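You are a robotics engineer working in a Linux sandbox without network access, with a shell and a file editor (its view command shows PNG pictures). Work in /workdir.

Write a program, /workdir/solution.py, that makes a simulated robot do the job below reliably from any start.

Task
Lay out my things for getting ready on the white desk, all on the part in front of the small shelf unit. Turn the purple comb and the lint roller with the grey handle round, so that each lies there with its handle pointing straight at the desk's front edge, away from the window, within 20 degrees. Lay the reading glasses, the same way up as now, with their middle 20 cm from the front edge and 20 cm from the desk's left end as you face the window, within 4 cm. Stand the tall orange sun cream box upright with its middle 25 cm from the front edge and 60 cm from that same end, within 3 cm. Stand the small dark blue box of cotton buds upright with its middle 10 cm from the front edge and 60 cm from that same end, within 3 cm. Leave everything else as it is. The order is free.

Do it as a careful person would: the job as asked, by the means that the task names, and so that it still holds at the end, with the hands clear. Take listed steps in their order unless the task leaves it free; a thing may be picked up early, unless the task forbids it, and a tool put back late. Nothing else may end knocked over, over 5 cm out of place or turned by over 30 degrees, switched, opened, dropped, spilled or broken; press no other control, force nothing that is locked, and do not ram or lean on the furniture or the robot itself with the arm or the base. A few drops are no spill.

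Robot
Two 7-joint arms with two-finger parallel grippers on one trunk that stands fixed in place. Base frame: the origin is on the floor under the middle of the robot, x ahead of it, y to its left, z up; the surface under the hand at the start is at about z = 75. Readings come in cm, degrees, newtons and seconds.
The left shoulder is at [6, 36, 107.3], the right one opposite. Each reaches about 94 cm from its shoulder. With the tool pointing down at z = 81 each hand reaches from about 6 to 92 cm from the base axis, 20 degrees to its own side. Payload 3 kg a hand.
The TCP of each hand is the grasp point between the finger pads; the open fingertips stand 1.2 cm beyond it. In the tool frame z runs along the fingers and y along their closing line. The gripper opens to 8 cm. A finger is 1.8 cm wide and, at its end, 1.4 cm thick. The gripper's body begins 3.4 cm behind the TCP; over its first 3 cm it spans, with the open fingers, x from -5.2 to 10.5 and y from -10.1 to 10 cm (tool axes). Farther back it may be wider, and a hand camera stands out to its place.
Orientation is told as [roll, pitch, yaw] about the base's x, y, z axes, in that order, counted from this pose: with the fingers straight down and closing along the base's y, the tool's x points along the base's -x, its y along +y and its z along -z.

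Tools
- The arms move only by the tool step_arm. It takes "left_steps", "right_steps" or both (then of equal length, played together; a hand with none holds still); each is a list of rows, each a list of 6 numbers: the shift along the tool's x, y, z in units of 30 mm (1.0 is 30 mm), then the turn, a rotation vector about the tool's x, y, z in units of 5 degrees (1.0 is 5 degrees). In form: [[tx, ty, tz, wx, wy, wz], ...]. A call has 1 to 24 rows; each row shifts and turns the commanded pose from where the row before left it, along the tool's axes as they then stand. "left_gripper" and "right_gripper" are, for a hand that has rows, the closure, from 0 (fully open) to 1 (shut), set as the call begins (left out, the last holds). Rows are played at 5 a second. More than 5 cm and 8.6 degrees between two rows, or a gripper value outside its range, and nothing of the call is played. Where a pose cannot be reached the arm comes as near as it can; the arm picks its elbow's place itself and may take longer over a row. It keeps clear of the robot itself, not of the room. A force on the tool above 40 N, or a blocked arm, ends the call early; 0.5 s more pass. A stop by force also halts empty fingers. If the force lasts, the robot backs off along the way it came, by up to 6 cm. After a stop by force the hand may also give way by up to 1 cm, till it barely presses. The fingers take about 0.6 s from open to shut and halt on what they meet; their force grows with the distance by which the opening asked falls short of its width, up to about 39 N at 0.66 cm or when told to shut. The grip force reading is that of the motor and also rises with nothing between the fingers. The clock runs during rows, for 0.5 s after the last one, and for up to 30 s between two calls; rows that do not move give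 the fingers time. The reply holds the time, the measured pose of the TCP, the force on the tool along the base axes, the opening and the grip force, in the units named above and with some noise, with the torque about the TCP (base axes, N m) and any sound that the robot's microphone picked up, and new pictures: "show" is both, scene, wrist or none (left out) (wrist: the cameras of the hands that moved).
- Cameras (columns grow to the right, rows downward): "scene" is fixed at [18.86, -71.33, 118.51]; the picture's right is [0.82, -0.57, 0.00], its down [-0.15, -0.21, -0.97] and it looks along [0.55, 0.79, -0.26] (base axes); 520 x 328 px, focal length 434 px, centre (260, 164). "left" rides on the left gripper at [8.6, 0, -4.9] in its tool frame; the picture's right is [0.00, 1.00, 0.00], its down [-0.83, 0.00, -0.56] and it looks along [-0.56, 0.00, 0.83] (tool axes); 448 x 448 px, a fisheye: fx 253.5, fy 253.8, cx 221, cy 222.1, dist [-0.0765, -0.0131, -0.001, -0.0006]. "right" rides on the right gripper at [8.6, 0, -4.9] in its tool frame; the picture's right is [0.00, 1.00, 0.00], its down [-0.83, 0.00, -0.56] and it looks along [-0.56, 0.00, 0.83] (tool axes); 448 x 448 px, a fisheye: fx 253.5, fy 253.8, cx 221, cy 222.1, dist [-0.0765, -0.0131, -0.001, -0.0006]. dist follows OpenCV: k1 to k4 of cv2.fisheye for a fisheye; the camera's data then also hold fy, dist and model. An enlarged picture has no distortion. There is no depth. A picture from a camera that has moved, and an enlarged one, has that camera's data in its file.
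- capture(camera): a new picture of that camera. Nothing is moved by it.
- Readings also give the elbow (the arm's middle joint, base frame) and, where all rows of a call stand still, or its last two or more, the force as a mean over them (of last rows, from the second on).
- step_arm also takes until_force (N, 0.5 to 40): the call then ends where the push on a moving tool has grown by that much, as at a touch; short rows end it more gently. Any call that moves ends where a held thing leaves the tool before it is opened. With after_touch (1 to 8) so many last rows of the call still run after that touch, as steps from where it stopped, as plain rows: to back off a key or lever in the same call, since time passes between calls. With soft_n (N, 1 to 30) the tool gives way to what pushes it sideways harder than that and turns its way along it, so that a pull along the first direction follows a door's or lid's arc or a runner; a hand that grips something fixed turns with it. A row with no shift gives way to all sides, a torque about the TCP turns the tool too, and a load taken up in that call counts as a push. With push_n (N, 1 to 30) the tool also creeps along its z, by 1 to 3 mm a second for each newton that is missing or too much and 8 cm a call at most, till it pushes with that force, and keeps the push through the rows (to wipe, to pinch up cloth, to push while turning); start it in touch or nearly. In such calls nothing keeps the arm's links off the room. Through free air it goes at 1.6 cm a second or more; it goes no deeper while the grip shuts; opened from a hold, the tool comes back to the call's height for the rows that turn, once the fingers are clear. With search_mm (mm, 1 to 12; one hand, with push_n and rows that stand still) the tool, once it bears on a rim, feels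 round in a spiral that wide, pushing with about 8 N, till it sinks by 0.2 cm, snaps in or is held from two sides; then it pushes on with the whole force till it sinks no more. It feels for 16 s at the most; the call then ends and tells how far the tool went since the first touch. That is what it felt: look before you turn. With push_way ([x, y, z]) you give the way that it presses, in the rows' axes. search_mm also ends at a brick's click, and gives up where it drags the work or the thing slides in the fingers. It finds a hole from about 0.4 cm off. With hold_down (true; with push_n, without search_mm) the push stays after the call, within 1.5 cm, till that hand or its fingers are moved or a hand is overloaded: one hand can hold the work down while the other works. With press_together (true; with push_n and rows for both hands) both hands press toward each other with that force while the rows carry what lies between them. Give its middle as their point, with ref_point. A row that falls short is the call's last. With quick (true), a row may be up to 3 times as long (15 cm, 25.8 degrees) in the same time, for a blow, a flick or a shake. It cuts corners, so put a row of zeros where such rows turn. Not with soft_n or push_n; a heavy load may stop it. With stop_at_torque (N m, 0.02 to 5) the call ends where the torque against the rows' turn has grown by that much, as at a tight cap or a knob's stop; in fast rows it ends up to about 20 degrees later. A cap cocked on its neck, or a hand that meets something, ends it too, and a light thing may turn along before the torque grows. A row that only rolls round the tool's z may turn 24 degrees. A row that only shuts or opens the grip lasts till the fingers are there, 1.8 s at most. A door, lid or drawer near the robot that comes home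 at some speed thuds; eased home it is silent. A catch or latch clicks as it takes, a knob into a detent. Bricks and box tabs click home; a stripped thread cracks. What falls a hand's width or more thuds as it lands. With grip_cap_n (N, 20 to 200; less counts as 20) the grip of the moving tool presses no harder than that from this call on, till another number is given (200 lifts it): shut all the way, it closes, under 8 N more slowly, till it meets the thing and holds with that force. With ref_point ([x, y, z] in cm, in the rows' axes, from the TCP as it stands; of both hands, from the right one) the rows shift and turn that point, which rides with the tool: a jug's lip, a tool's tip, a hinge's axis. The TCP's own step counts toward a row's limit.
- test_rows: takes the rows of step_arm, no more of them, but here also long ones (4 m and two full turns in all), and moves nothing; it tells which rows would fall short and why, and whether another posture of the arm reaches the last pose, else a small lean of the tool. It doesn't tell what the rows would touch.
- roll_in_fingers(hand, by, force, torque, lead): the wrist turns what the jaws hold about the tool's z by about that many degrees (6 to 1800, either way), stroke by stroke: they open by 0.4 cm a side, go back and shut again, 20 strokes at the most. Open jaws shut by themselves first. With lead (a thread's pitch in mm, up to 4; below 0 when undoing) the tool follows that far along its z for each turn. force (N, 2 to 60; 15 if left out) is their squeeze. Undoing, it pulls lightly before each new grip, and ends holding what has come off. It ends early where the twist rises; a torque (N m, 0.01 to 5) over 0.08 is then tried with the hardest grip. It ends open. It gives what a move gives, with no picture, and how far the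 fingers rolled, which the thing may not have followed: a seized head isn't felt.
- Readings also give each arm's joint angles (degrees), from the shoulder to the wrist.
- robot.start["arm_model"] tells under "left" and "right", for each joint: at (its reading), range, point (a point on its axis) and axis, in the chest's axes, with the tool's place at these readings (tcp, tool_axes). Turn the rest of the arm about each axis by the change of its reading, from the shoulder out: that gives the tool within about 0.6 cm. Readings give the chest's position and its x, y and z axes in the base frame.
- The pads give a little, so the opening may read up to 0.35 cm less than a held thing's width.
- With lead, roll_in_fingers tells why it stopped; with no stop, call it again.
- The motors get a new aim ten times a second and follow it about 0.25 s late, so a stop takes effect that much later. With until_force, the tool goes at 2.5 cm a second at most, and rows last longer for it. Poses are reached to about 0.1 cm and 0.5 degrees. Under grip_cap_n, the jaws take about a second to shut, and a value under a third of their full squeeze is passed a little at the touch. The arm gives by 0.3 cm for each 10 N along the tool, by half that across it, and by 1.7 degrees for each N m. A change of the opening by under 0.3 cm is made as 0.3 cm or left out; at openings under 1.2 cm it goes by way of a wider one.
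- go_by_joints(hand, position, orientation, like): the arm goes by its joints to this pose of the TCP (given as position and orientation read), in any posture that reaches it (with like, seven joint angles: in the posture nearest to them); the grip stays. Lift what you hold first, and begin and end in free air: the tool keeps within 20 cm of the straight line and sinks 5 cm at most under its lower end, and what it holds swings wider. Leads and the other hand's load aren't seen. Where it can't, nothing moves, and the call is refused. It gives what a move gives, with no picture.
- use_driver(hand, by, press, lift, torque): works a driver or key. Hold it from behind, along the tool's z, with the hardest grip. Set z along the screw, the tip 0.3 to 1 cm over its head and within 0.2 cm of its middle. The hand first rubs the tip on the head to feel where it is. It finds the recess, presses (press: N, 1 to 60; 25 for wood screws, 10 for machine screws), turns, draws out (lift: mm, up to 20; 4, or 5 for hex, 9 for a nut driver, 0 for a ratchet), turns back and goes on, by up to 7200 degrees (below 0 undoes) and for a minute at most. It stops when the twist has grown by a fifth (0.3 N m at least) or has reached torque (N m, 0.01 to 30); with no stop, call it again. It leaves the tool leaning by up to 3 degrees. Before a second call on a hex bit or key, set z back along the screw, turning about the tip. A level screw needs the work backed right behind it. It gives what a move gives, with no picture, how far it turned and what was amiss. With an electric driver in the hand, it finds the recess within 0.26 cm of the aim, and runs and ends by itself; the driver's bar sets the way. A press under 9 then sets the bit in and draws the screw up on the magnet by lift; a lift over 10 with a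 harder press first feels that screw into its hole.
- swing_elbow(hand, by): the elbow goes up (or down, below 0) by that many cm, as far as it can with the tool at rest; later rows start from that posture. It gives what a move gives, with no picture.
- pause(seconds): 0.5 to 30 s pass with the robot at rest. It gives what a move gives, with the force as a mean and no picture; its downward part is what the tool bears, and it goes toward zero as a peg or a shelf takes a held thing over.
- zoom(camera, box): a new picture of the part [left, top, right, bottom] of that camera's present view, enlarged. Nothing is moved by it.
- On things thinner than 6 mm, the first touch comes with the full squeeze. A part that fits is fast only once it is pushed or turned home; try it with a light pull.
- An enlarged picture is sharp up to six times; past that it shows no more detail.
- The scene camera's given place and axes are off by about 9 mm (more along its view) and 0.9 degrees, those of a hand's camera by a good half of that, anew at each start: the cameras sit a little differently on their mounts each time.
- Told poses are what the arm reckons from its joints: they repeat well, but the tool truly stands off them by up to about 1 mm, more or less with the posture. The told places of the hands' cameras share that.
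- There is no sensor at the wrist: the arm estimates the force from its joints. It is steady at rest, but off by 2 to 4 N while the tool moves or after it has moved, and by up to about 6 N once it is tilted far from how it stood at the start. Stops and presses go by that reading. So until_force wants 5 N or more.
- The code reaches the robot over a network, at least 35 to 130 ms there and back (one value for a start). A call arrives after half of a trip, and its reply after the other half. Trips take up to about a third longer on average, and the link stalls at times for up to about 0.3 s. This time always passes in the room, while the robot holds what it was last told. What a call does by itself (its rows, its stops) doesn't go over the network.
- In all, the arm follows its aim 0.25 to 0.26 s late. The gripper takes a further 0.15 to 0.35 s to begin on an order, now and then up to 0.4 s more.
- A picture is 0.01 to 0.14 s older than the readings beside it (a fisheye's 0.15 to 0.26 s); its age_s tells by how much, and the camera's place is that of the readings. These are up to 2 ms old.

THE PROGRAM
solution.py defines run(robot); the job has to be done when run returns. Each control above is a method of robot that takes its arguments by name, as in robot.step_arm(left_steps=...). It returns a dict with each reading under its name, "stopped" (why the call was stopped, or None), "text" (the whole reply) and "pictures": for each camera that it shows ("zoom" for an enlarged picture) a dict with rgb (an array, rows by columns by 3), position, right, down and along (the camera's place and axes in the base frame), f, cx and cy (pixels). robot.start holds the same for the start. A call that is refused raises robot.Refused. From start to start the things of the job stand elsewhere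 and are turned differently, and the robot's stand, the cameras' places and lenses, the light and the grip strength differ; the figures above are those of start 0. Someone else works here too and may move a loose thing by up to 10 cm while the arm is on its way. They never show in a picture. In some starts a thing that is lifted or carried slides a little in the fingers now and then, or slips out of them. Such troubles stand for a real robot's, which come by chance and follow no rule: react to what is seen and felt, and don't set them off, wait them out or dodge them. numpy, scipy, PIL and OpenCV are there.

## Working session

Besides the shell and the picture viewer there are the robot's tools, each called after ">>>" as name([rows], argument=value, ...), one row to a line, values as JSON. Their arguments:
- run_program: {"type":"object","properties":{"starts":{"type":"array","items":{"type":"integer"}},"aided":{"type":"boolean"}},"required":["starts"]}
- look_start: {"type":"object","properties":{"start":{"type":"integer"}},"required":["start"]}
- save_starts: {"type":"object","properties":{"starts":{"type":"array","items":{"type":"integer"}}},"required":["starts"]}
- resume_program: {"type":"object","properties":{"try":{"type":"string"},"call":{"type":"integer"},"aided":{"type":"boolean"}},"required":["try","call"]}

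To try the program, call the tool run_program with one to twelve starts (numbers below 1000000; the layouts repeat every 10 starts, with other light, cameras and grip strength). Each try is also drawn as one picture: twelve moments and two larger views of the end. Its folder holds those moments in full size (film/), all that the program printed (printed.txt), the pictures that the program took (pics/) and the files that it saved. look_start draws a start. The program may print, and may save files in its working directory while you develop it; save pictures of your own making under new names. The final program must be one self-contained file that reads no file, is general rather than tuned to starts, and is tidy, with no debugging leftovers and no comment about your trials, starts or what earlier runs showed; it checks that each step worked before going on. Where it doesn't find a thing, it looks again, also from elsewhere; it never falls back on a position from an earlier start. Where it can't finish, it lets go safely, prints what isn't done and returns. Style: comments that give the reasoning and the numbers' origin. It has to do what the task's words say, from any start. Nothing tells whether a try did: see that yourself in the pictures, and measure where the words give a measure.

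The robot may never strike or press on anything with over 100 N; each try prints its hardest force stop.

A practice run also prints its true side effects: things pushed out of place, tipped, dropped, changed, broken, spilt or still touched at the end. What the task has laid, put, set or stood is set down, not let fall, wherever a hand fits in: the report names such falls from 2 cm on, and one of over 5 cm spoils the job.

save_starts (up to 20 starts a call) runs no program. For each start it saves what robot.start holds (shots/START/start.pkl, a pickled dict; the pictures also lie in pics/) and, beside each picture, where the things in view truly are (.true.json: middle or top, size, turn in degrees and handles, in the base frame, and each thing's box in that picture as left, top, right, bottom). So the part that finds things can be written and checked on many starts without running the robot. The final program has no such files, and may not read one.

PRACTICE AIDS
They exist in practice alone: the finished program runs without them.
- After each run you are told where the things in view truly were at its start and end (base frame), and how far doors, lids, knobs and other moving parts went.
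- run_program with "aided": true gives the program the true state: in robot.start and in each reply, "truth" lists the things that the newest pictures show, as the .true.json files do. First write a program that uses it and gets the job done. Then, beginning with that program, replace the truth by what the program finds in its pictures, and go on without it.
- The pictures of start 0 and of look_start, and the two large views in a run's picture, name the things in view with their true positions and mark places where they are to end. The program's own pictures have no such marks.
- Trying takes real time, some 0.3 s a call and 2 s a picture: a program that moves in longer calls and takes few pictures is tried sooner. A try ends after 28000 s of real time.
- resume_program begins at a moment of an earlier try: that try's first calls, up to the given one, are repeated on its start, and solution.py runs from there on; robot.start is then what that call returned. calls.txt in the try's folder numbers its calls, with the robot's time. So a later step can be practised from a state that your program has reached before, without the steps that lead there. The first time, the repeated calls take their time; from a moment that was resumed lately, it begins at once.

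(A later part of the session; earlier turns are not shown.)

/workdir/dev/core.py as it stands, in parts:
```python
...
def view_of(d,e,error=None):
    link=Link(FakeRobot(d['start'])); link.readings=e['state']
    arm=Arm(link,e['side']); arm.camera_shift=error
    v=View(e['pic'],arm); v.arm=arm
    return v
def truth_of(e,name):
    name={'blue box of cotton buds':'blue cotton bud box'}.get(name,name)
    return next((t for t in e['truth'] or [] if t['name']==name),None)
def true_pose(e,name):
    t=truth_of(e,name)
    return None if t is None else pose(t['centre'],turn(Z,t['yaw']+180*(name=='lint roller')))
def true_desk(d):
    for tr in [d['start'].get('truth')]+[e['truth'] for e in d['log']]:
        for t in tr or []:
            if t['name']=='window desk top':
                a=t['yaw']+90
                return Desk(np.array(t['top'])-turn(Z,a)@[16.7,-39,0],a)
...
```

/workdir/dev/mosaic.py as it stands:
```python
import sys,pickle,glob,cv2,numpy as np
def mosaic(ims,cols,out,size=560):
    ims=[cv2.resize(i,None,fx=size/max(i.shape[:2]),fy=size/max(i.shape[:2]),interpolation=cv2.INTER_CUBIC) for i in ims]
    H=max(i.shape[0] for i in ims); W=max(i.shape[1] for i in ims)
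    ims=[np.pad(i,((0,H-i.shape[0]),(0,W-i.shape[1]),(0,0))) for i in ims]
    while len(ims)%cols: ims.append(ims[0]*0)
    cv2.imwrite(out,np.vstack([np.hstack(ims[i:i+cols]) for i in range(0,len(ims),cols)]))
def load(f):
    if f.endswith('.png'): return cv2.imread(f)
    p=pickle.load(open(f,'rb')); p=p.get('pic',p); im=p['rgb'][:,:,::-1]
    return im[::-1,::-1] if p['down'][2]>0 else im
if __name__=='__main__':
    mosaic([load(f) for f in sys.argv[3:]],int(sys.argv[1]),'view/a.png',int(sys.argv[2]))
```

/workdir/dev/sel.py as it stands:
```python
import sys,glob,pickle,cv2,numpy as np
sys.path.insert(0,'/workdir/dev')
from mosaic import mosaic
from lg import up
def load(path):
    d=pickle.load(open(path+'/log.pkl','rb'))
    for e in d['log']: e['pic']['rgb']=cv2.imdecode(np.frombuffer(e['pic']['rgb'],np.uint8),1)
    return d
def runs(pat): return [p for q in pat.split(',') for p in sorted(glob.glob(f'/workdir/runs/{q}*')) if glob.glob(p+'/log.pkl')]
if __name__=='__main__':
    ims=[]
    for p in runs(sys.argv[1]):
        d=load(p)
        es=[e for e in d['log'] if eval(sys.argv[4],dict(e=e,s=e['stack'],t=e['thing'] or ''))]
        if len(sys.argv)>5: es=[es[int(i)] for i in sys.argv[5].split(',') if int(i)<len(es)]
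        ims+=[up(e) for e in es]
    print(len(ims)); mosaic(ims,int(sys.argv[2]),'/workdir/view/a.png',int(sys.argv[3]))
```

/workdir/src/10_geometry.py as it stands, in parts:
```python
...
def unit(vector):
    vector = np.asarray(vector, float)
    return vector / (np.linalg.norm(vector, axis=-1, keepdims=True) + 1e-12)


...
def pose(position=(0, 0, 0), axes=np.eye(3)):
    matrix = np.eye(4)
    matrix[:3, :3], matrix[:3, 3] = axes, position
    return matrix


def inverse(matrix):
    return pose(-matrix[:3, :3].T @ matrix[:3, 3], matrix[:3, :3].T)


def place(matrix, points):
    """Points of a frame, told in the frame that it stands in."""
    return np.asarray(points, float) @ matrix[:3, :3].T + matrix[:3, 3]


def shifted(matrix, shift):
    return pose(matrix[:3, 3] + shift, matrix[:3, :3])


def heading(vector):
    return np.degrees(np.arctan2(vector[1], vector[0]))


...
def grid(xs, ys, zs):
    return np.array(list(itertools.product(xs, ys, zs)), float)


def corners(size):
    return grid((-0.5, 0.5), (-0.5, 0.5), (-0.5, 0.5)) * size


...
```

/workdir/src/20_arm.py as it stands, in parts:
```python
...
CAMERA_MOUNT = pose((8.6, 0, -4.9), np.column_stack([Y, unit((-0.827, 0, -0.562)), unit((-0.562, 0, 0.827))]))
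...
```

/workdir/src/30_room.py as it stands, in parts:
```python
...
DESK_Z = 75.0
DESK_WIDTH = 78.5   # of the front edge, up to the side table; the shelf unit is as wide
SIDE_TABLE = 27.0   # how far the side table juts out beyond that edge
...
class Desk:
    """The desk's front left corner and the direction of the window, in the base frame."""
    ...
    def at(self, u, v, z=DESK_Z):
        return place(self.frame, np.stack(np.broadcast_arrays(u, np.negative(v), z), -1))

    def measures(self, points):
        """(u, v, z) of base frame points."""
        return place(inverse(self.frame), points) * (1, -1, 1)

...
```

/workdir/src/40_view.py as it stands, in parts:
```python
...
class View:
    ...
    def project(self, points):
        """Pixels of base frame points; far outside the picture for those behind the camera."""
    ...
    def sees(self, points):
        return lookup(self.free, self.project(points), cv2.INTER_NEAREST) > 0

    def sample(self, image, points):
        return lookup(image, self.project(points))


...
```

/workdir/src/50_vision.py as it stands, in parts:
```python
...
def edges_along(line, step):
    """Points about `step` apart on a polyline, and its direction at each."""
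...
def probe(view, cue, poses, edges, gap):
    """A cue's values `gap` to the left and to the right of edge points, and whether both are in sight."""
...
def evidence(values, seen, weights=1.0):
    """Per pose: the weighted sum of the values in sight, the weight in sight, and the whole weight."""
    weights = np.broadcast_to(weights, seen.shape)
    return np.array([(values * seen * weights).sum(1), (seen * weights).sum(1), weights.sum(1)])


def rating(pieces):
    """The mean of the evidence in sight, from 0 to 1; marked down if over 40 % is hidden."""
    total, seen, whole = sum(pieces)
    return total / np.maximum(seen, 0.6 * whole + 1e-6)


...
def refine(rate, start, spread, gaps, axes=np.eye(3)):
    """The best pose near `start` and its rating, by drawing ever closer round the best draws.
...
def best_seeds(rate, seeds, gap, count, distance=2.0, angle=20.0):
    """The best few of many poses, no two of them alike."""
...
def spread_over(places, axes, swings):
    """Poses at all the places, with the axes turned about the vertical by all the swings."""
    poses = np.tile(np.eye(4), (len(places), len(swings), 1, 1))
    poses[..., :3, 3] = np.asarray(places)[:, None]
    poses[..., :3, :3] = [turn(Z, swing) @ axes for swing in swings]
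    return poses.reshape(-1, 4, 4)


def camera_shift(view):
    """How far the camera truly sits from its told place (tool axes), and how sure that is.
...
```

View /workdir/view/a.png

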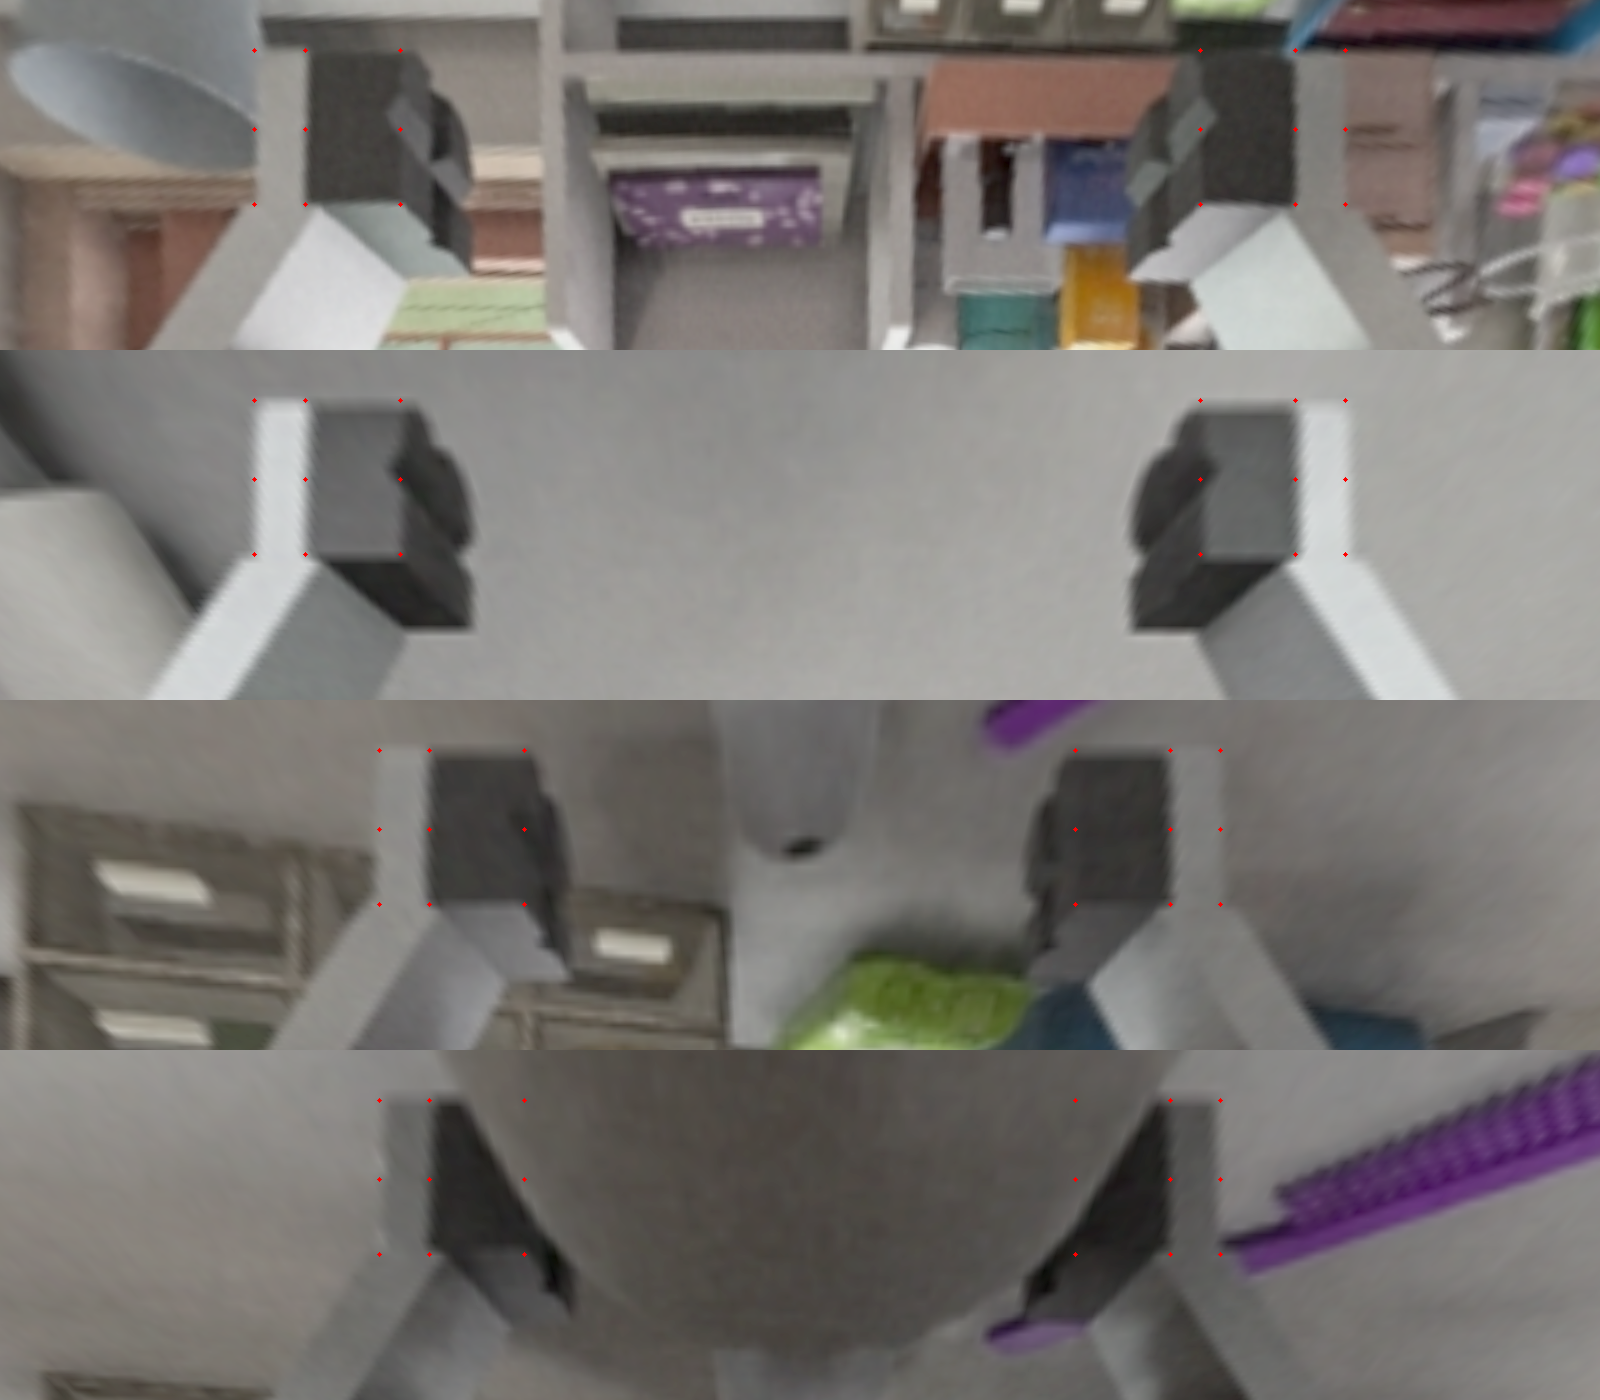

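```bash
cd /workdir && cat > dev/t6.py <<'EOF'
exec(open('/workdir/dev/core.py').read())
import pickle
np.set_printoptions(precision=3)
d=load(runs('006')[1])
e=d['log'][3]; print({k:v for k,v in e['pic'].items() if k!='rgb'}); print(e['state'])
M=[]
for p in runs('006'):
    d=load(p)
    for side in ('left','right'):
        m=[inverse(CAMERA_MOUNT)@inverse(view_of(d,e).tool)@view_of(d,e).frame for e in d['log'] if e['side']==side]
        if len(m)<4: continue
        m=np.array(m); t=m[:,:3,3]; r=Rotation.from_matrix(m[:,:3,:3]).as_rotvec(degrees=True)
        print(p[-2:],side,len(m),t.mean(0),t.std(0),r.mean(0),r.std(0))
EOF
python3 dev/t6.py
```

```text
{'position': array([61.06, -5.51, 88.79]), 'right': array([-0.293,  0.956,  0.002]), 'down': array([0.79 , 0.241, 0.563]), 'along': array([ 0.538,  0.166, -0.826]), 'f': 104.5, 'cx': 223.8, 'cy': 223.8, 'age_s': 0.199}
{'stopped': None, 'time_s': 27.2, 'left_position': [38.09, 43.96, 123.28], 'left_orientation': [-0.1, 0.3, -0.2], 'left_wrist_force': [0.0, 1.5, -1.7], 'left_mean force': [-0.03, 1.57, -1.65], 'left_ft_torque': [-0.14, -0.07, -0.09], 'left_grip_width': 8.0, 'left_grip_force': 0.0, 'left_joint angles': [-10.3, -40.5, -2.4, 131.8, -1.6, 89.0, -12.4], 'left_elbow': [-8.12, 33.79, 136.71], 'right_position': [69.29, -2.91, 83.9], 'right_orientation': [0.1, -0.1, 17.1], 'right_wrist_force': [0.2, 1.4, 0.1], 'right_mean force': [0.21, 1.39, 0.09], 'right_ft_torque': [-0.06, -0.11, -0.02], 'right_grip_width': 5.51, 'right_grip_force': 0.1, 'right_joint angles': [18.2, 45.9, 11.6, 85.9, -10.9, 49.2, 16.5], 'right_elbow': [32.4, -25.6, 123.49], 'chest position': [-0.01, -0.01, 107.31], 'chest axes': [[1.0, 0.0, 0.0], [0.0, 1.0, 0.0], [0.0, 0.0, 1.0]]}
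11 left 36 [ 0.002 -0.01   0.022] [0.019 0.021 0.019] [-0.002 -0.002 -0.001] [0.039 0.059 0.036]
12 left 20 [-0.006 -0.006  0.006] [0.019 0.021 0.02 ] [-0.016 -0.014 -0.008] [0.048 0.045 0.033]
12 right 24 [ 0.006 -0.001 -0.004] [0.041 0.034 0.022] [-0.024 -0.026  0.035] [0.063 0.046 0.025]
13 left 35 [ 0.012 -0.013  0.019] [0.016 0.02  0.016] [-0.055  0.034 -0.002] [0.058 0.085 0.086]
13 right 8 [ 0.008  0.039 -0.019] [0.025 0.021 0.015] [ 0.025  0.099 -0.035] [0.042 0.047 0.026]
14 left 29 [ 0.002 -0.001  0.01 ] [0.028 0.031 0.021] [ 0.005  0.007 -0.023] [0.072 0.098 0.043]
14 right 9 [-0.008  0.018  0.006] [0.041 0.041 0.029] [-0.055  0.001 -0.067] [0.072 0.043 0.033]
15 left 16 [ 0.012 -0.002  0.038] [0.022 0.013 0.013] [-0.024 -0.01   0.036] [0.026 0.064 0.036]
15 right 23 [-0.008  0.012 -0.029] [0.05  0.037 0.031] [-0.02  -0.029  0.048] [0.03  0.041 0.023]
16 left 16 [0.003 0.    0.026] [0.023 0.013 0.021] [-0.018  0.008 -0.046] [0.031 0.063 0.027]
16 right 24 [ 0.006  0.021 -0.005] [0.05  0.021 0.026] [-0.008  0.035 -0.078] [0.032 0.042 0.034]
```

```bash
cd /workdir && cat >> src/50_vision.py <<'EOF'


def find_desk(views, guess=None):
    """The desk from its outline, white against the floor, and how sure that is.

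    The outline is the left end, the front edge and the side table's edge; in the
    desk's frame x is u and y is -v.
    """
    lines = [[(24, 0, 0), (2, 0, 0)], [(0, -2, 0), (0, 2 - DESK_WIDTH, 0)],
             [(-2, -DESK_WIDTH, 0), (2 - SIDE_TABLE, -DESK_WIDTH, 0)]]
    middle = pose((0, -DESK_WIDTH / 2, 0))  # turning about the front edge's middle decouples turn and shift
    parts = [edges_along(place(inverse(middle), line), step) for line, step in zip(lines, (2, 4, 2.5))]

    def ratings(poses, gap):
        for edges in parts:
            probes = [probe(view, "lightness", poses, edges, gap) for view in views]
            yield sum(evidence(np.tanh((left - right) / 0.3), seen) for left, right, seen in probes)

    def rate(poses, gap):
        return rating(list(ratings(poses, gap)))

    if guess is None:  # anywhere before the robot within its reach
        places = grid(np.arange(20, 80, 2.5), np.arange(-70, 70, 2.5), (DESK_Z,))
        seeds = best_seeds(rate, spread_over(places, np.eye(3), np.arange(-75, 76, 5)), 2.0, 6, 6, 12)
    else:
        seeds = [shifted(guess.frame @ middle, DESK_Z * Z)]
    rated, found = max((refine(rate, seed, (1.5, 1.5, 0, 0, 0, 2.5), (1.5, 0.7, 0.3)) for seed in seeds),
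                       key=lambda fit: fit[0])
    end, front, side = (rating([part])[0] for part in ratings(found[None], 0.5))
    corner = found @ inverse(middle)
    return min(front, max(end, side)), Desk(corner[:3, 3], heading(corner[:3, 0]))
EOF
cat > dev/t8.py <<'EOF'
exec(open('/workdir/dev/core.py').read())
import time,pickle,json
def start_views(st):
    d=dict(start=st); vs=[]
    for side in ('left','right'):
        e=dict(pic=st['pictures'][side],side=side,state=st)
        r,s=camera_shift(view_of(d,e)); vs.append(view_of(d,e,s)); vs[-1].r=r; vs[-1].s=s
    return vs
if __name__=='__main__':
  for i in range(20):
    st=pickle.load(open(f'/workdir/shots/{i}/start.pkl','rb'))
    tr=[t for f in glob.glob(f'/workdir/shots/{i}/pics/*.true.json') for t in (lambda j: j if isinstance(j,list) else j.get('things',j))(json.load(open(f)))]
    td=true_desk(dict(start=dict(truth=tr),log=[]))
    vs=start_views(st)
    t=time.time(); r,dk=find_desk(vs)
    print(i,'cal %.2f %.2f'%(vs[0].r,vs[1].r),vs[0].s,vs[1].s,'desk %.2f'%r, td.measures(dk.at(0,0))[:2], td.measures(dk.at(0,60))[:2],'%.2f'%(dk.azimuth-td.azimuth),'%.1fs'%(time.time()-t))
  for p in runs('006'):
    d=load(p); vs=start_views(d['start']); td=true_desk(d)
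    for e in d['log'][0],d['log'][-1]:
        v=view_of(d,e,vs[e['side']=='right'].s)
        r,dk=find_desk([v],td)
        print(p[-2:],'desk %.2f'%r, td.measures(dk.at(0,0))[:2], td.measures(dk.at(0,60))[:2],'%.2f'%(dk.azimuth-td.azimuth))
EOF
python3 dev/t8.py
```

```text
0 cal 0.75 0.85 [-0.13  0.29  0.09] [-0.45  0.08  0.57] desk 0.95 [-0.03 -0.46] [-0.06 59.54] -0.03 1.2s
1 cal 0.86 0.80 [-0.29  0.01  0.03] [-0.24  0.21  1.44] desk 0.96 [-0.65  0.06] [-0.5  60.06] 0.15 1.2s
2 cal 0.79 0.84 [ 0.15  0.33 -0.44] [-0.29 -0.04  0.62] desk 0.97 [-0.73  0.14] [-0.28 60.14] 0.42 1.3s
3 cal 0.74 0.79 [-0.01 -0.04  0.07] [ 0.26 -0.16 -0.64] desk 0.94 [ 0.05 -0.11] [-0.23 59.89] -0.27 1.2s
4 cal 0.76 0.83 [ 0.86 -0.32 -0.18] [ 0.3  -0.26 -0.38] desk 0.92 [-0.56 -0.28] [-0.07 59.72] 0.47 1.2s
5 cal 0.71 0.87 [-0.1  -0.19  0.01] [ 0.1  0.5 -0.2] desk 0.98 [-0.06 -0.28] [-0.42 59.72] -0.34 1.3s
6 cal 0.77 0.83 [ 0.18 -0.39  0.25] [0.55 0.48 0.07] desk 0.95 [-0.85 -0.12] [-0.7  59.88] 0.15 1.3s
7 cal 0.78 0.85 [-0.28 -0.28 -0.02] [-0.19 -0.16  0.15] desk 0.84 [-0.6   0.11] [-0.57 60.11] 0.03 1.3s
8 cal 0.75 0.89 [-0.46  0.18  0.67] [-0.57  0.43  1.24] desk 0.97 [-0.4  0.1] [-0.68 60.1 ] -0.27 1.2s
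9 cal 0.80 0.83 [-0.04  0.15  0.84] [ 0.12 -0.15  0.55] desk 0.97 [-0.24  0.17] [-0.2  60.17] 0.03 1.2s
10 cal 0.73 0.86 [-0.4   0.1   0.43] [-0.01 -0.05  0.35] desk 0.95 [-0.48 -0.29] [-0.43 59.71] 0.04 1.2s
11 cal 0.84 0.80 [ 0.5   0.29 -0.25] [ 0.12  0.07 -0.6 ] desk 0.94 [-1.08 -0.34] [-1.19 59.66] -0.11 1.3s
12 cal 0.80 0.86 [ 0.4  -0.14  0.42] [ 0.01 -0.01  0.59] desk 0.97 [-0.56  0.04] [-0.48 60.04] 0.07 1.2s
13 cal 0.76 0.75 [-0.97 -0.22  0.88] [ 0.16 -0.07 -0.89] desk 0.92 [-0.82 -0.15] [-0.08 59.85] 0.71 1.2s
14 cal 0.78 0.87 [0.13 0.38 0.59] [-0.18  0.12  0.34] desk 0.83 [-0.53 -0.48] [-0.1  59.52] 0.41 1.2s
15 cal 0.71 0.90 [ 0.05 -0.03  0.57] [ 0.17  0.57 -0.45] desk 0.96 [-0.6  -0.17] [-0.57 59.83] 0.03 1.2s
16 cal 0.79 0.82 [0.38 0.08 0.36] [-0.46 -0.15  1.15] desk 0.92 [-0.05 -0.64] [-0.09 59.36] -0.04 1.3s
17 cal 0.75 0.84 [ 0.61 -0.42 -0.86] [0.69 0.11 0.32] desk 0.92 [-0.8   0.07] [-0.38 60.07] 0.39 1.2s
18 cal 0.73 0.87 [-0.37  0.12 -0.12] [-0.4   0.16  0.73] desk 0.96 [-0.06  0.22] [-0.54 60.21] -0.45 1.2s
19 cal 0.74 0.84 [ 0.03 -0.07  0.45] [-0.83 -0.21  0.93] desk 0.94 [-0.6  -0.47] [-0.6  59.53] 0.00 1.2s
11 desk 0.98 [-1.36  0.79] [-0.7  60.79] 0.63
11 desk 0.98 [-0.95  0.39] [-0.91 60.39] 0.03
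12 desk 0.97 [-0.12 -0.08] [-0.48 59.92] -0.34
12 desk 0.98 [-0.18 -0.03] [-0.46 59.97] -0.26
13 desk 0.97 [-0.41 -0.74] [-0.37 59.26] 0.04
13 desk 0.98 [-0.41 -0.78] [-0.37 59.22] 0.04
14 desk 0.97 [-0.25 -0.25] [-0.41 59.75] -0.16
14 desk 0.98 [-0.32 -0.32] [-0.34 59.68] -0.02
15 desk 0.97 [-0.47 -0.47] [-0.33 59.53] 0.14
15 desk 0.97 [-0.38 -0.51] [-0.34 59.49] 0.04
16 desk 0.98 [-0.21 -0.33] [-0.52 59.67] -0.30
16 desk 0.98 [-0.24 -0.29] [-0.44 59.71] -0.19
```

```bash
cd /workdir && cat >> dev/core.py <<'EOF'
def start_views(st):
    d=dict(start=st); vs=[]
    for side in ('left','right'):
        e=dict(pic=st['pictures'][side],side=side,state=st)
        r,s=camera_shift(view_of(d,e)); vs.append(view_of(d,e,s)); vs[-1].r=r; vs[-1].s=s
    return vs
def calibrated(d):
    vs=start_views(d['start']); d['shift']=dict(left=vs[0].s,right=vs[1].s)
    return lambda e: view_of(d,e,d['shift'][e['side']])
EOF
cat > dev/t6.py <<'EOF'
exec(open('/workdir/dev/core.py').read())
ims=[]
def rect(v,T,xr,yr,z,k=70):
    xs=np.arange(-xr,xr,1/k); ys=np.arange(yr,-yr,-1/k)
    P=np.stack(np.broadcast_arrays(xs[None,:],ys[:,None],z),-1)
    im=v.sample(v.rgb,place(T,P))[:,:,::-1].copy()
    for x in range(-int(xr),int(xr)+1):
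        for y in range(-int(yr),int(yr)+1): cv2.circle(im,(int((x+xr)*k),int((yr-y)*k)),3 if x==0 or y==0 else 2,(0,255,255) if x%5 else (0,0,255),-1)
    return im
for p in runs('006')[3:5]:
    d=load(p); V=calibrated(d)
    e=[e for e in d['log'] if e['thing']=='purple comb' and 'close_look' in e['stack']][0]
    ims.append(rect(V(e),true_pose(e,'purple comb'),12,2,0.2))
for p,i in zip([runs('006')[0],runs('006')[4],runs('006')[5]],(0,0,-1)):
    d=load(p); V=calibrated(d)
    e=[e for e in d['log'] if e['thing']=='lint roller' and 'close_look' in e['stack']][i]
    T=true_pose(e,'lint roller'); print(place(inverse(T),V(e).origin))
    ims.append(rect(V(e),T,12,3.3,0.0))
cv2.imwrite('view/a.png',np.vstack(ims))
EOF
python3 dev/t6.py
```

```text
[-7.48  0.24 17.43]
[-7.24  0.58 17.68]
[-6.5  -0.38 15.08]
```

View /workdir/view/a.png

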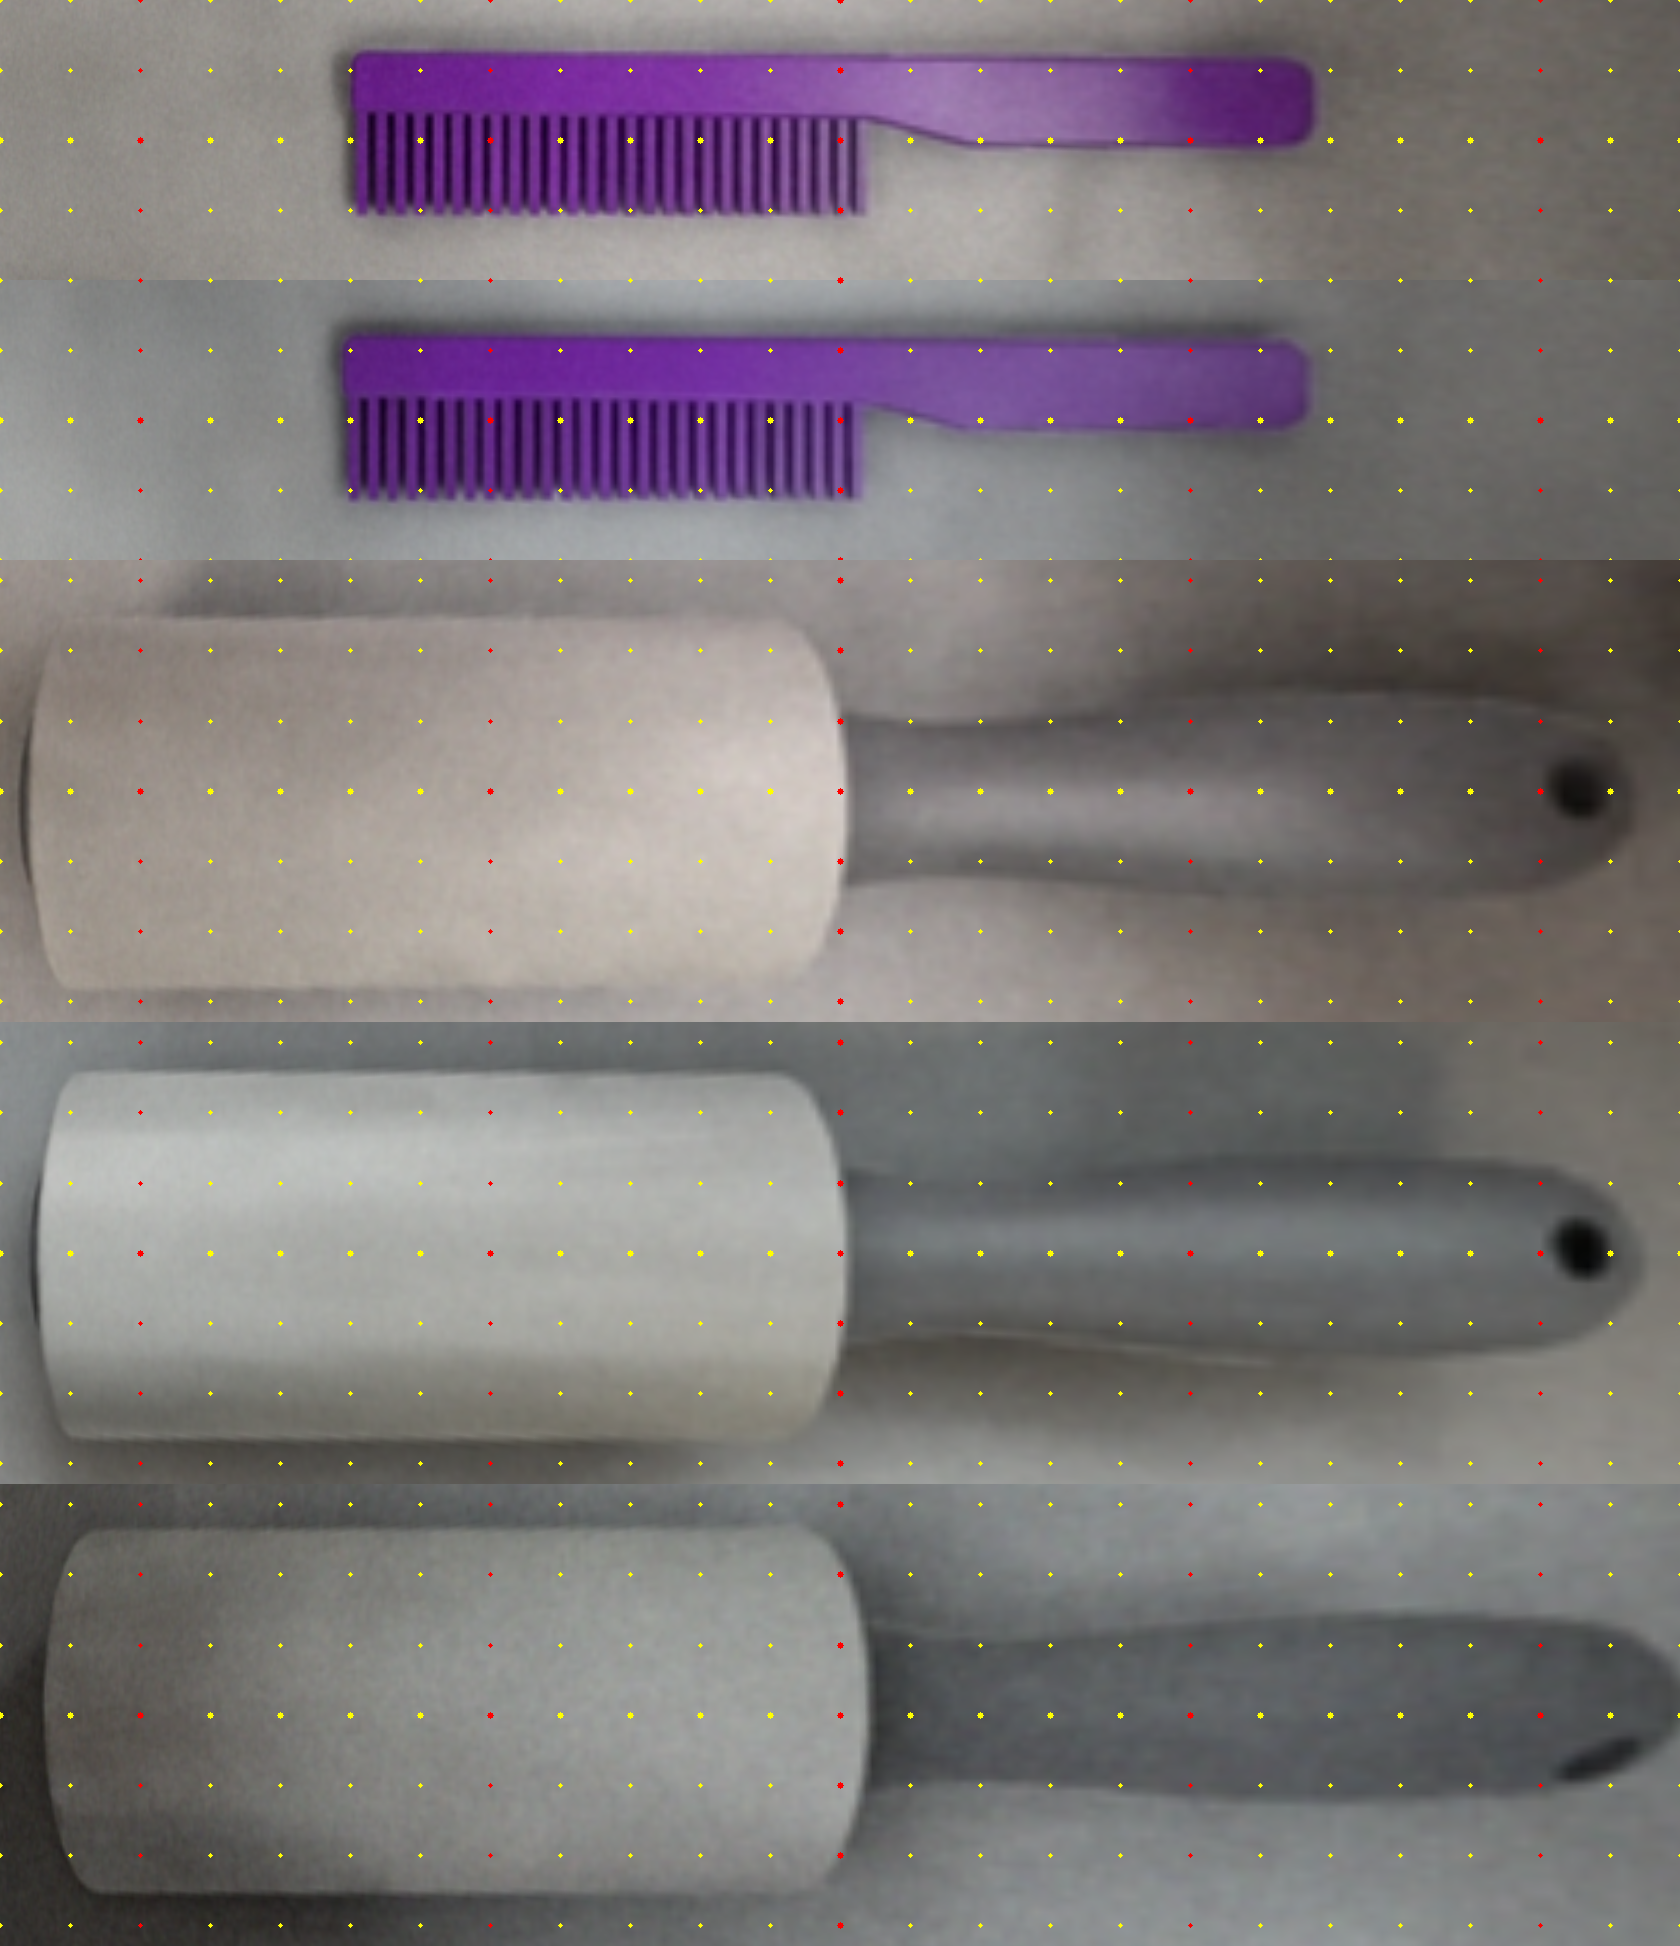

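```bash
cd /workdir && cat > dev/t6.py <<'EOF'
exec(open('/workdir/dev/core.py').read())
ims=[]
def rect(v,T,a,b,off,k=60):
    xs=np.arange(-7.5,7.5,1/k); ys=np.arange(2.5,-2.5,-1/k)
    P=xs[None,:,None]*a+ys[:,None,None]*b+off
    im=v.sample(v.rgb,place(T,P))[:,:,::-1].copy()
    im=(255*(im/255.)**0.6).astype(np.uint8)
    for x in range(-7,8):
        for y in range(-2,3): cv2.circle(im,(int((x+7.5)*k),int((2.5-y)*k)),2,(0,255,255) if x%5 else (0,0,255),-1)
    return im
cands=[]
for p in runs('005,006'):
    d=load(p); V=calibrated(d)
    for i,e in enumerate(d['log']):
        T=true_pose(e,'reading glasses')
        if T is None or truth_of(e,'reading glasses').get('tilt',0)>2: continue
        v=V(e)
        if v.sees(place(T,corners(np.array([13,2.3,2.9])))).mean()<0.9: continue
        eye=place(inverse(T),v.origin); res=np.linalg.norm(np.diff(v.project(place(T,[(0,0,0),unit(np.cross(eye,Z))*1])),axis=0))
        cands.append((res,p[-2:],i,eye,v,T))
cands.sort(key=lambda c:-c[0])
front=[c for c in cands if abs(unit(c[3])[1])>0.55][:6]
top=[c for c in cands if unit(c[3])[2]>0.8][:6]
for c in front+top: print('%.1f'%c[0],c[1],c[2],c[3],c[5][2,3])
ims=[rect(c[4],c[5],X,Z,-0.9*Y) for c in front]+[rect(c[4],c[5],X,Y,1.0*Z) for c in top]
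mosaic(ims,2,'view/a.png',900)
EOF
python3 dev/t6.py
```

```text
Traceback (most recent call last):
  File "/workdir/dev/t6.py", line 17, in <module>
    v=V(e)
  File "<string>", line 38, in <lambda>
KeyError: 'scene'
```

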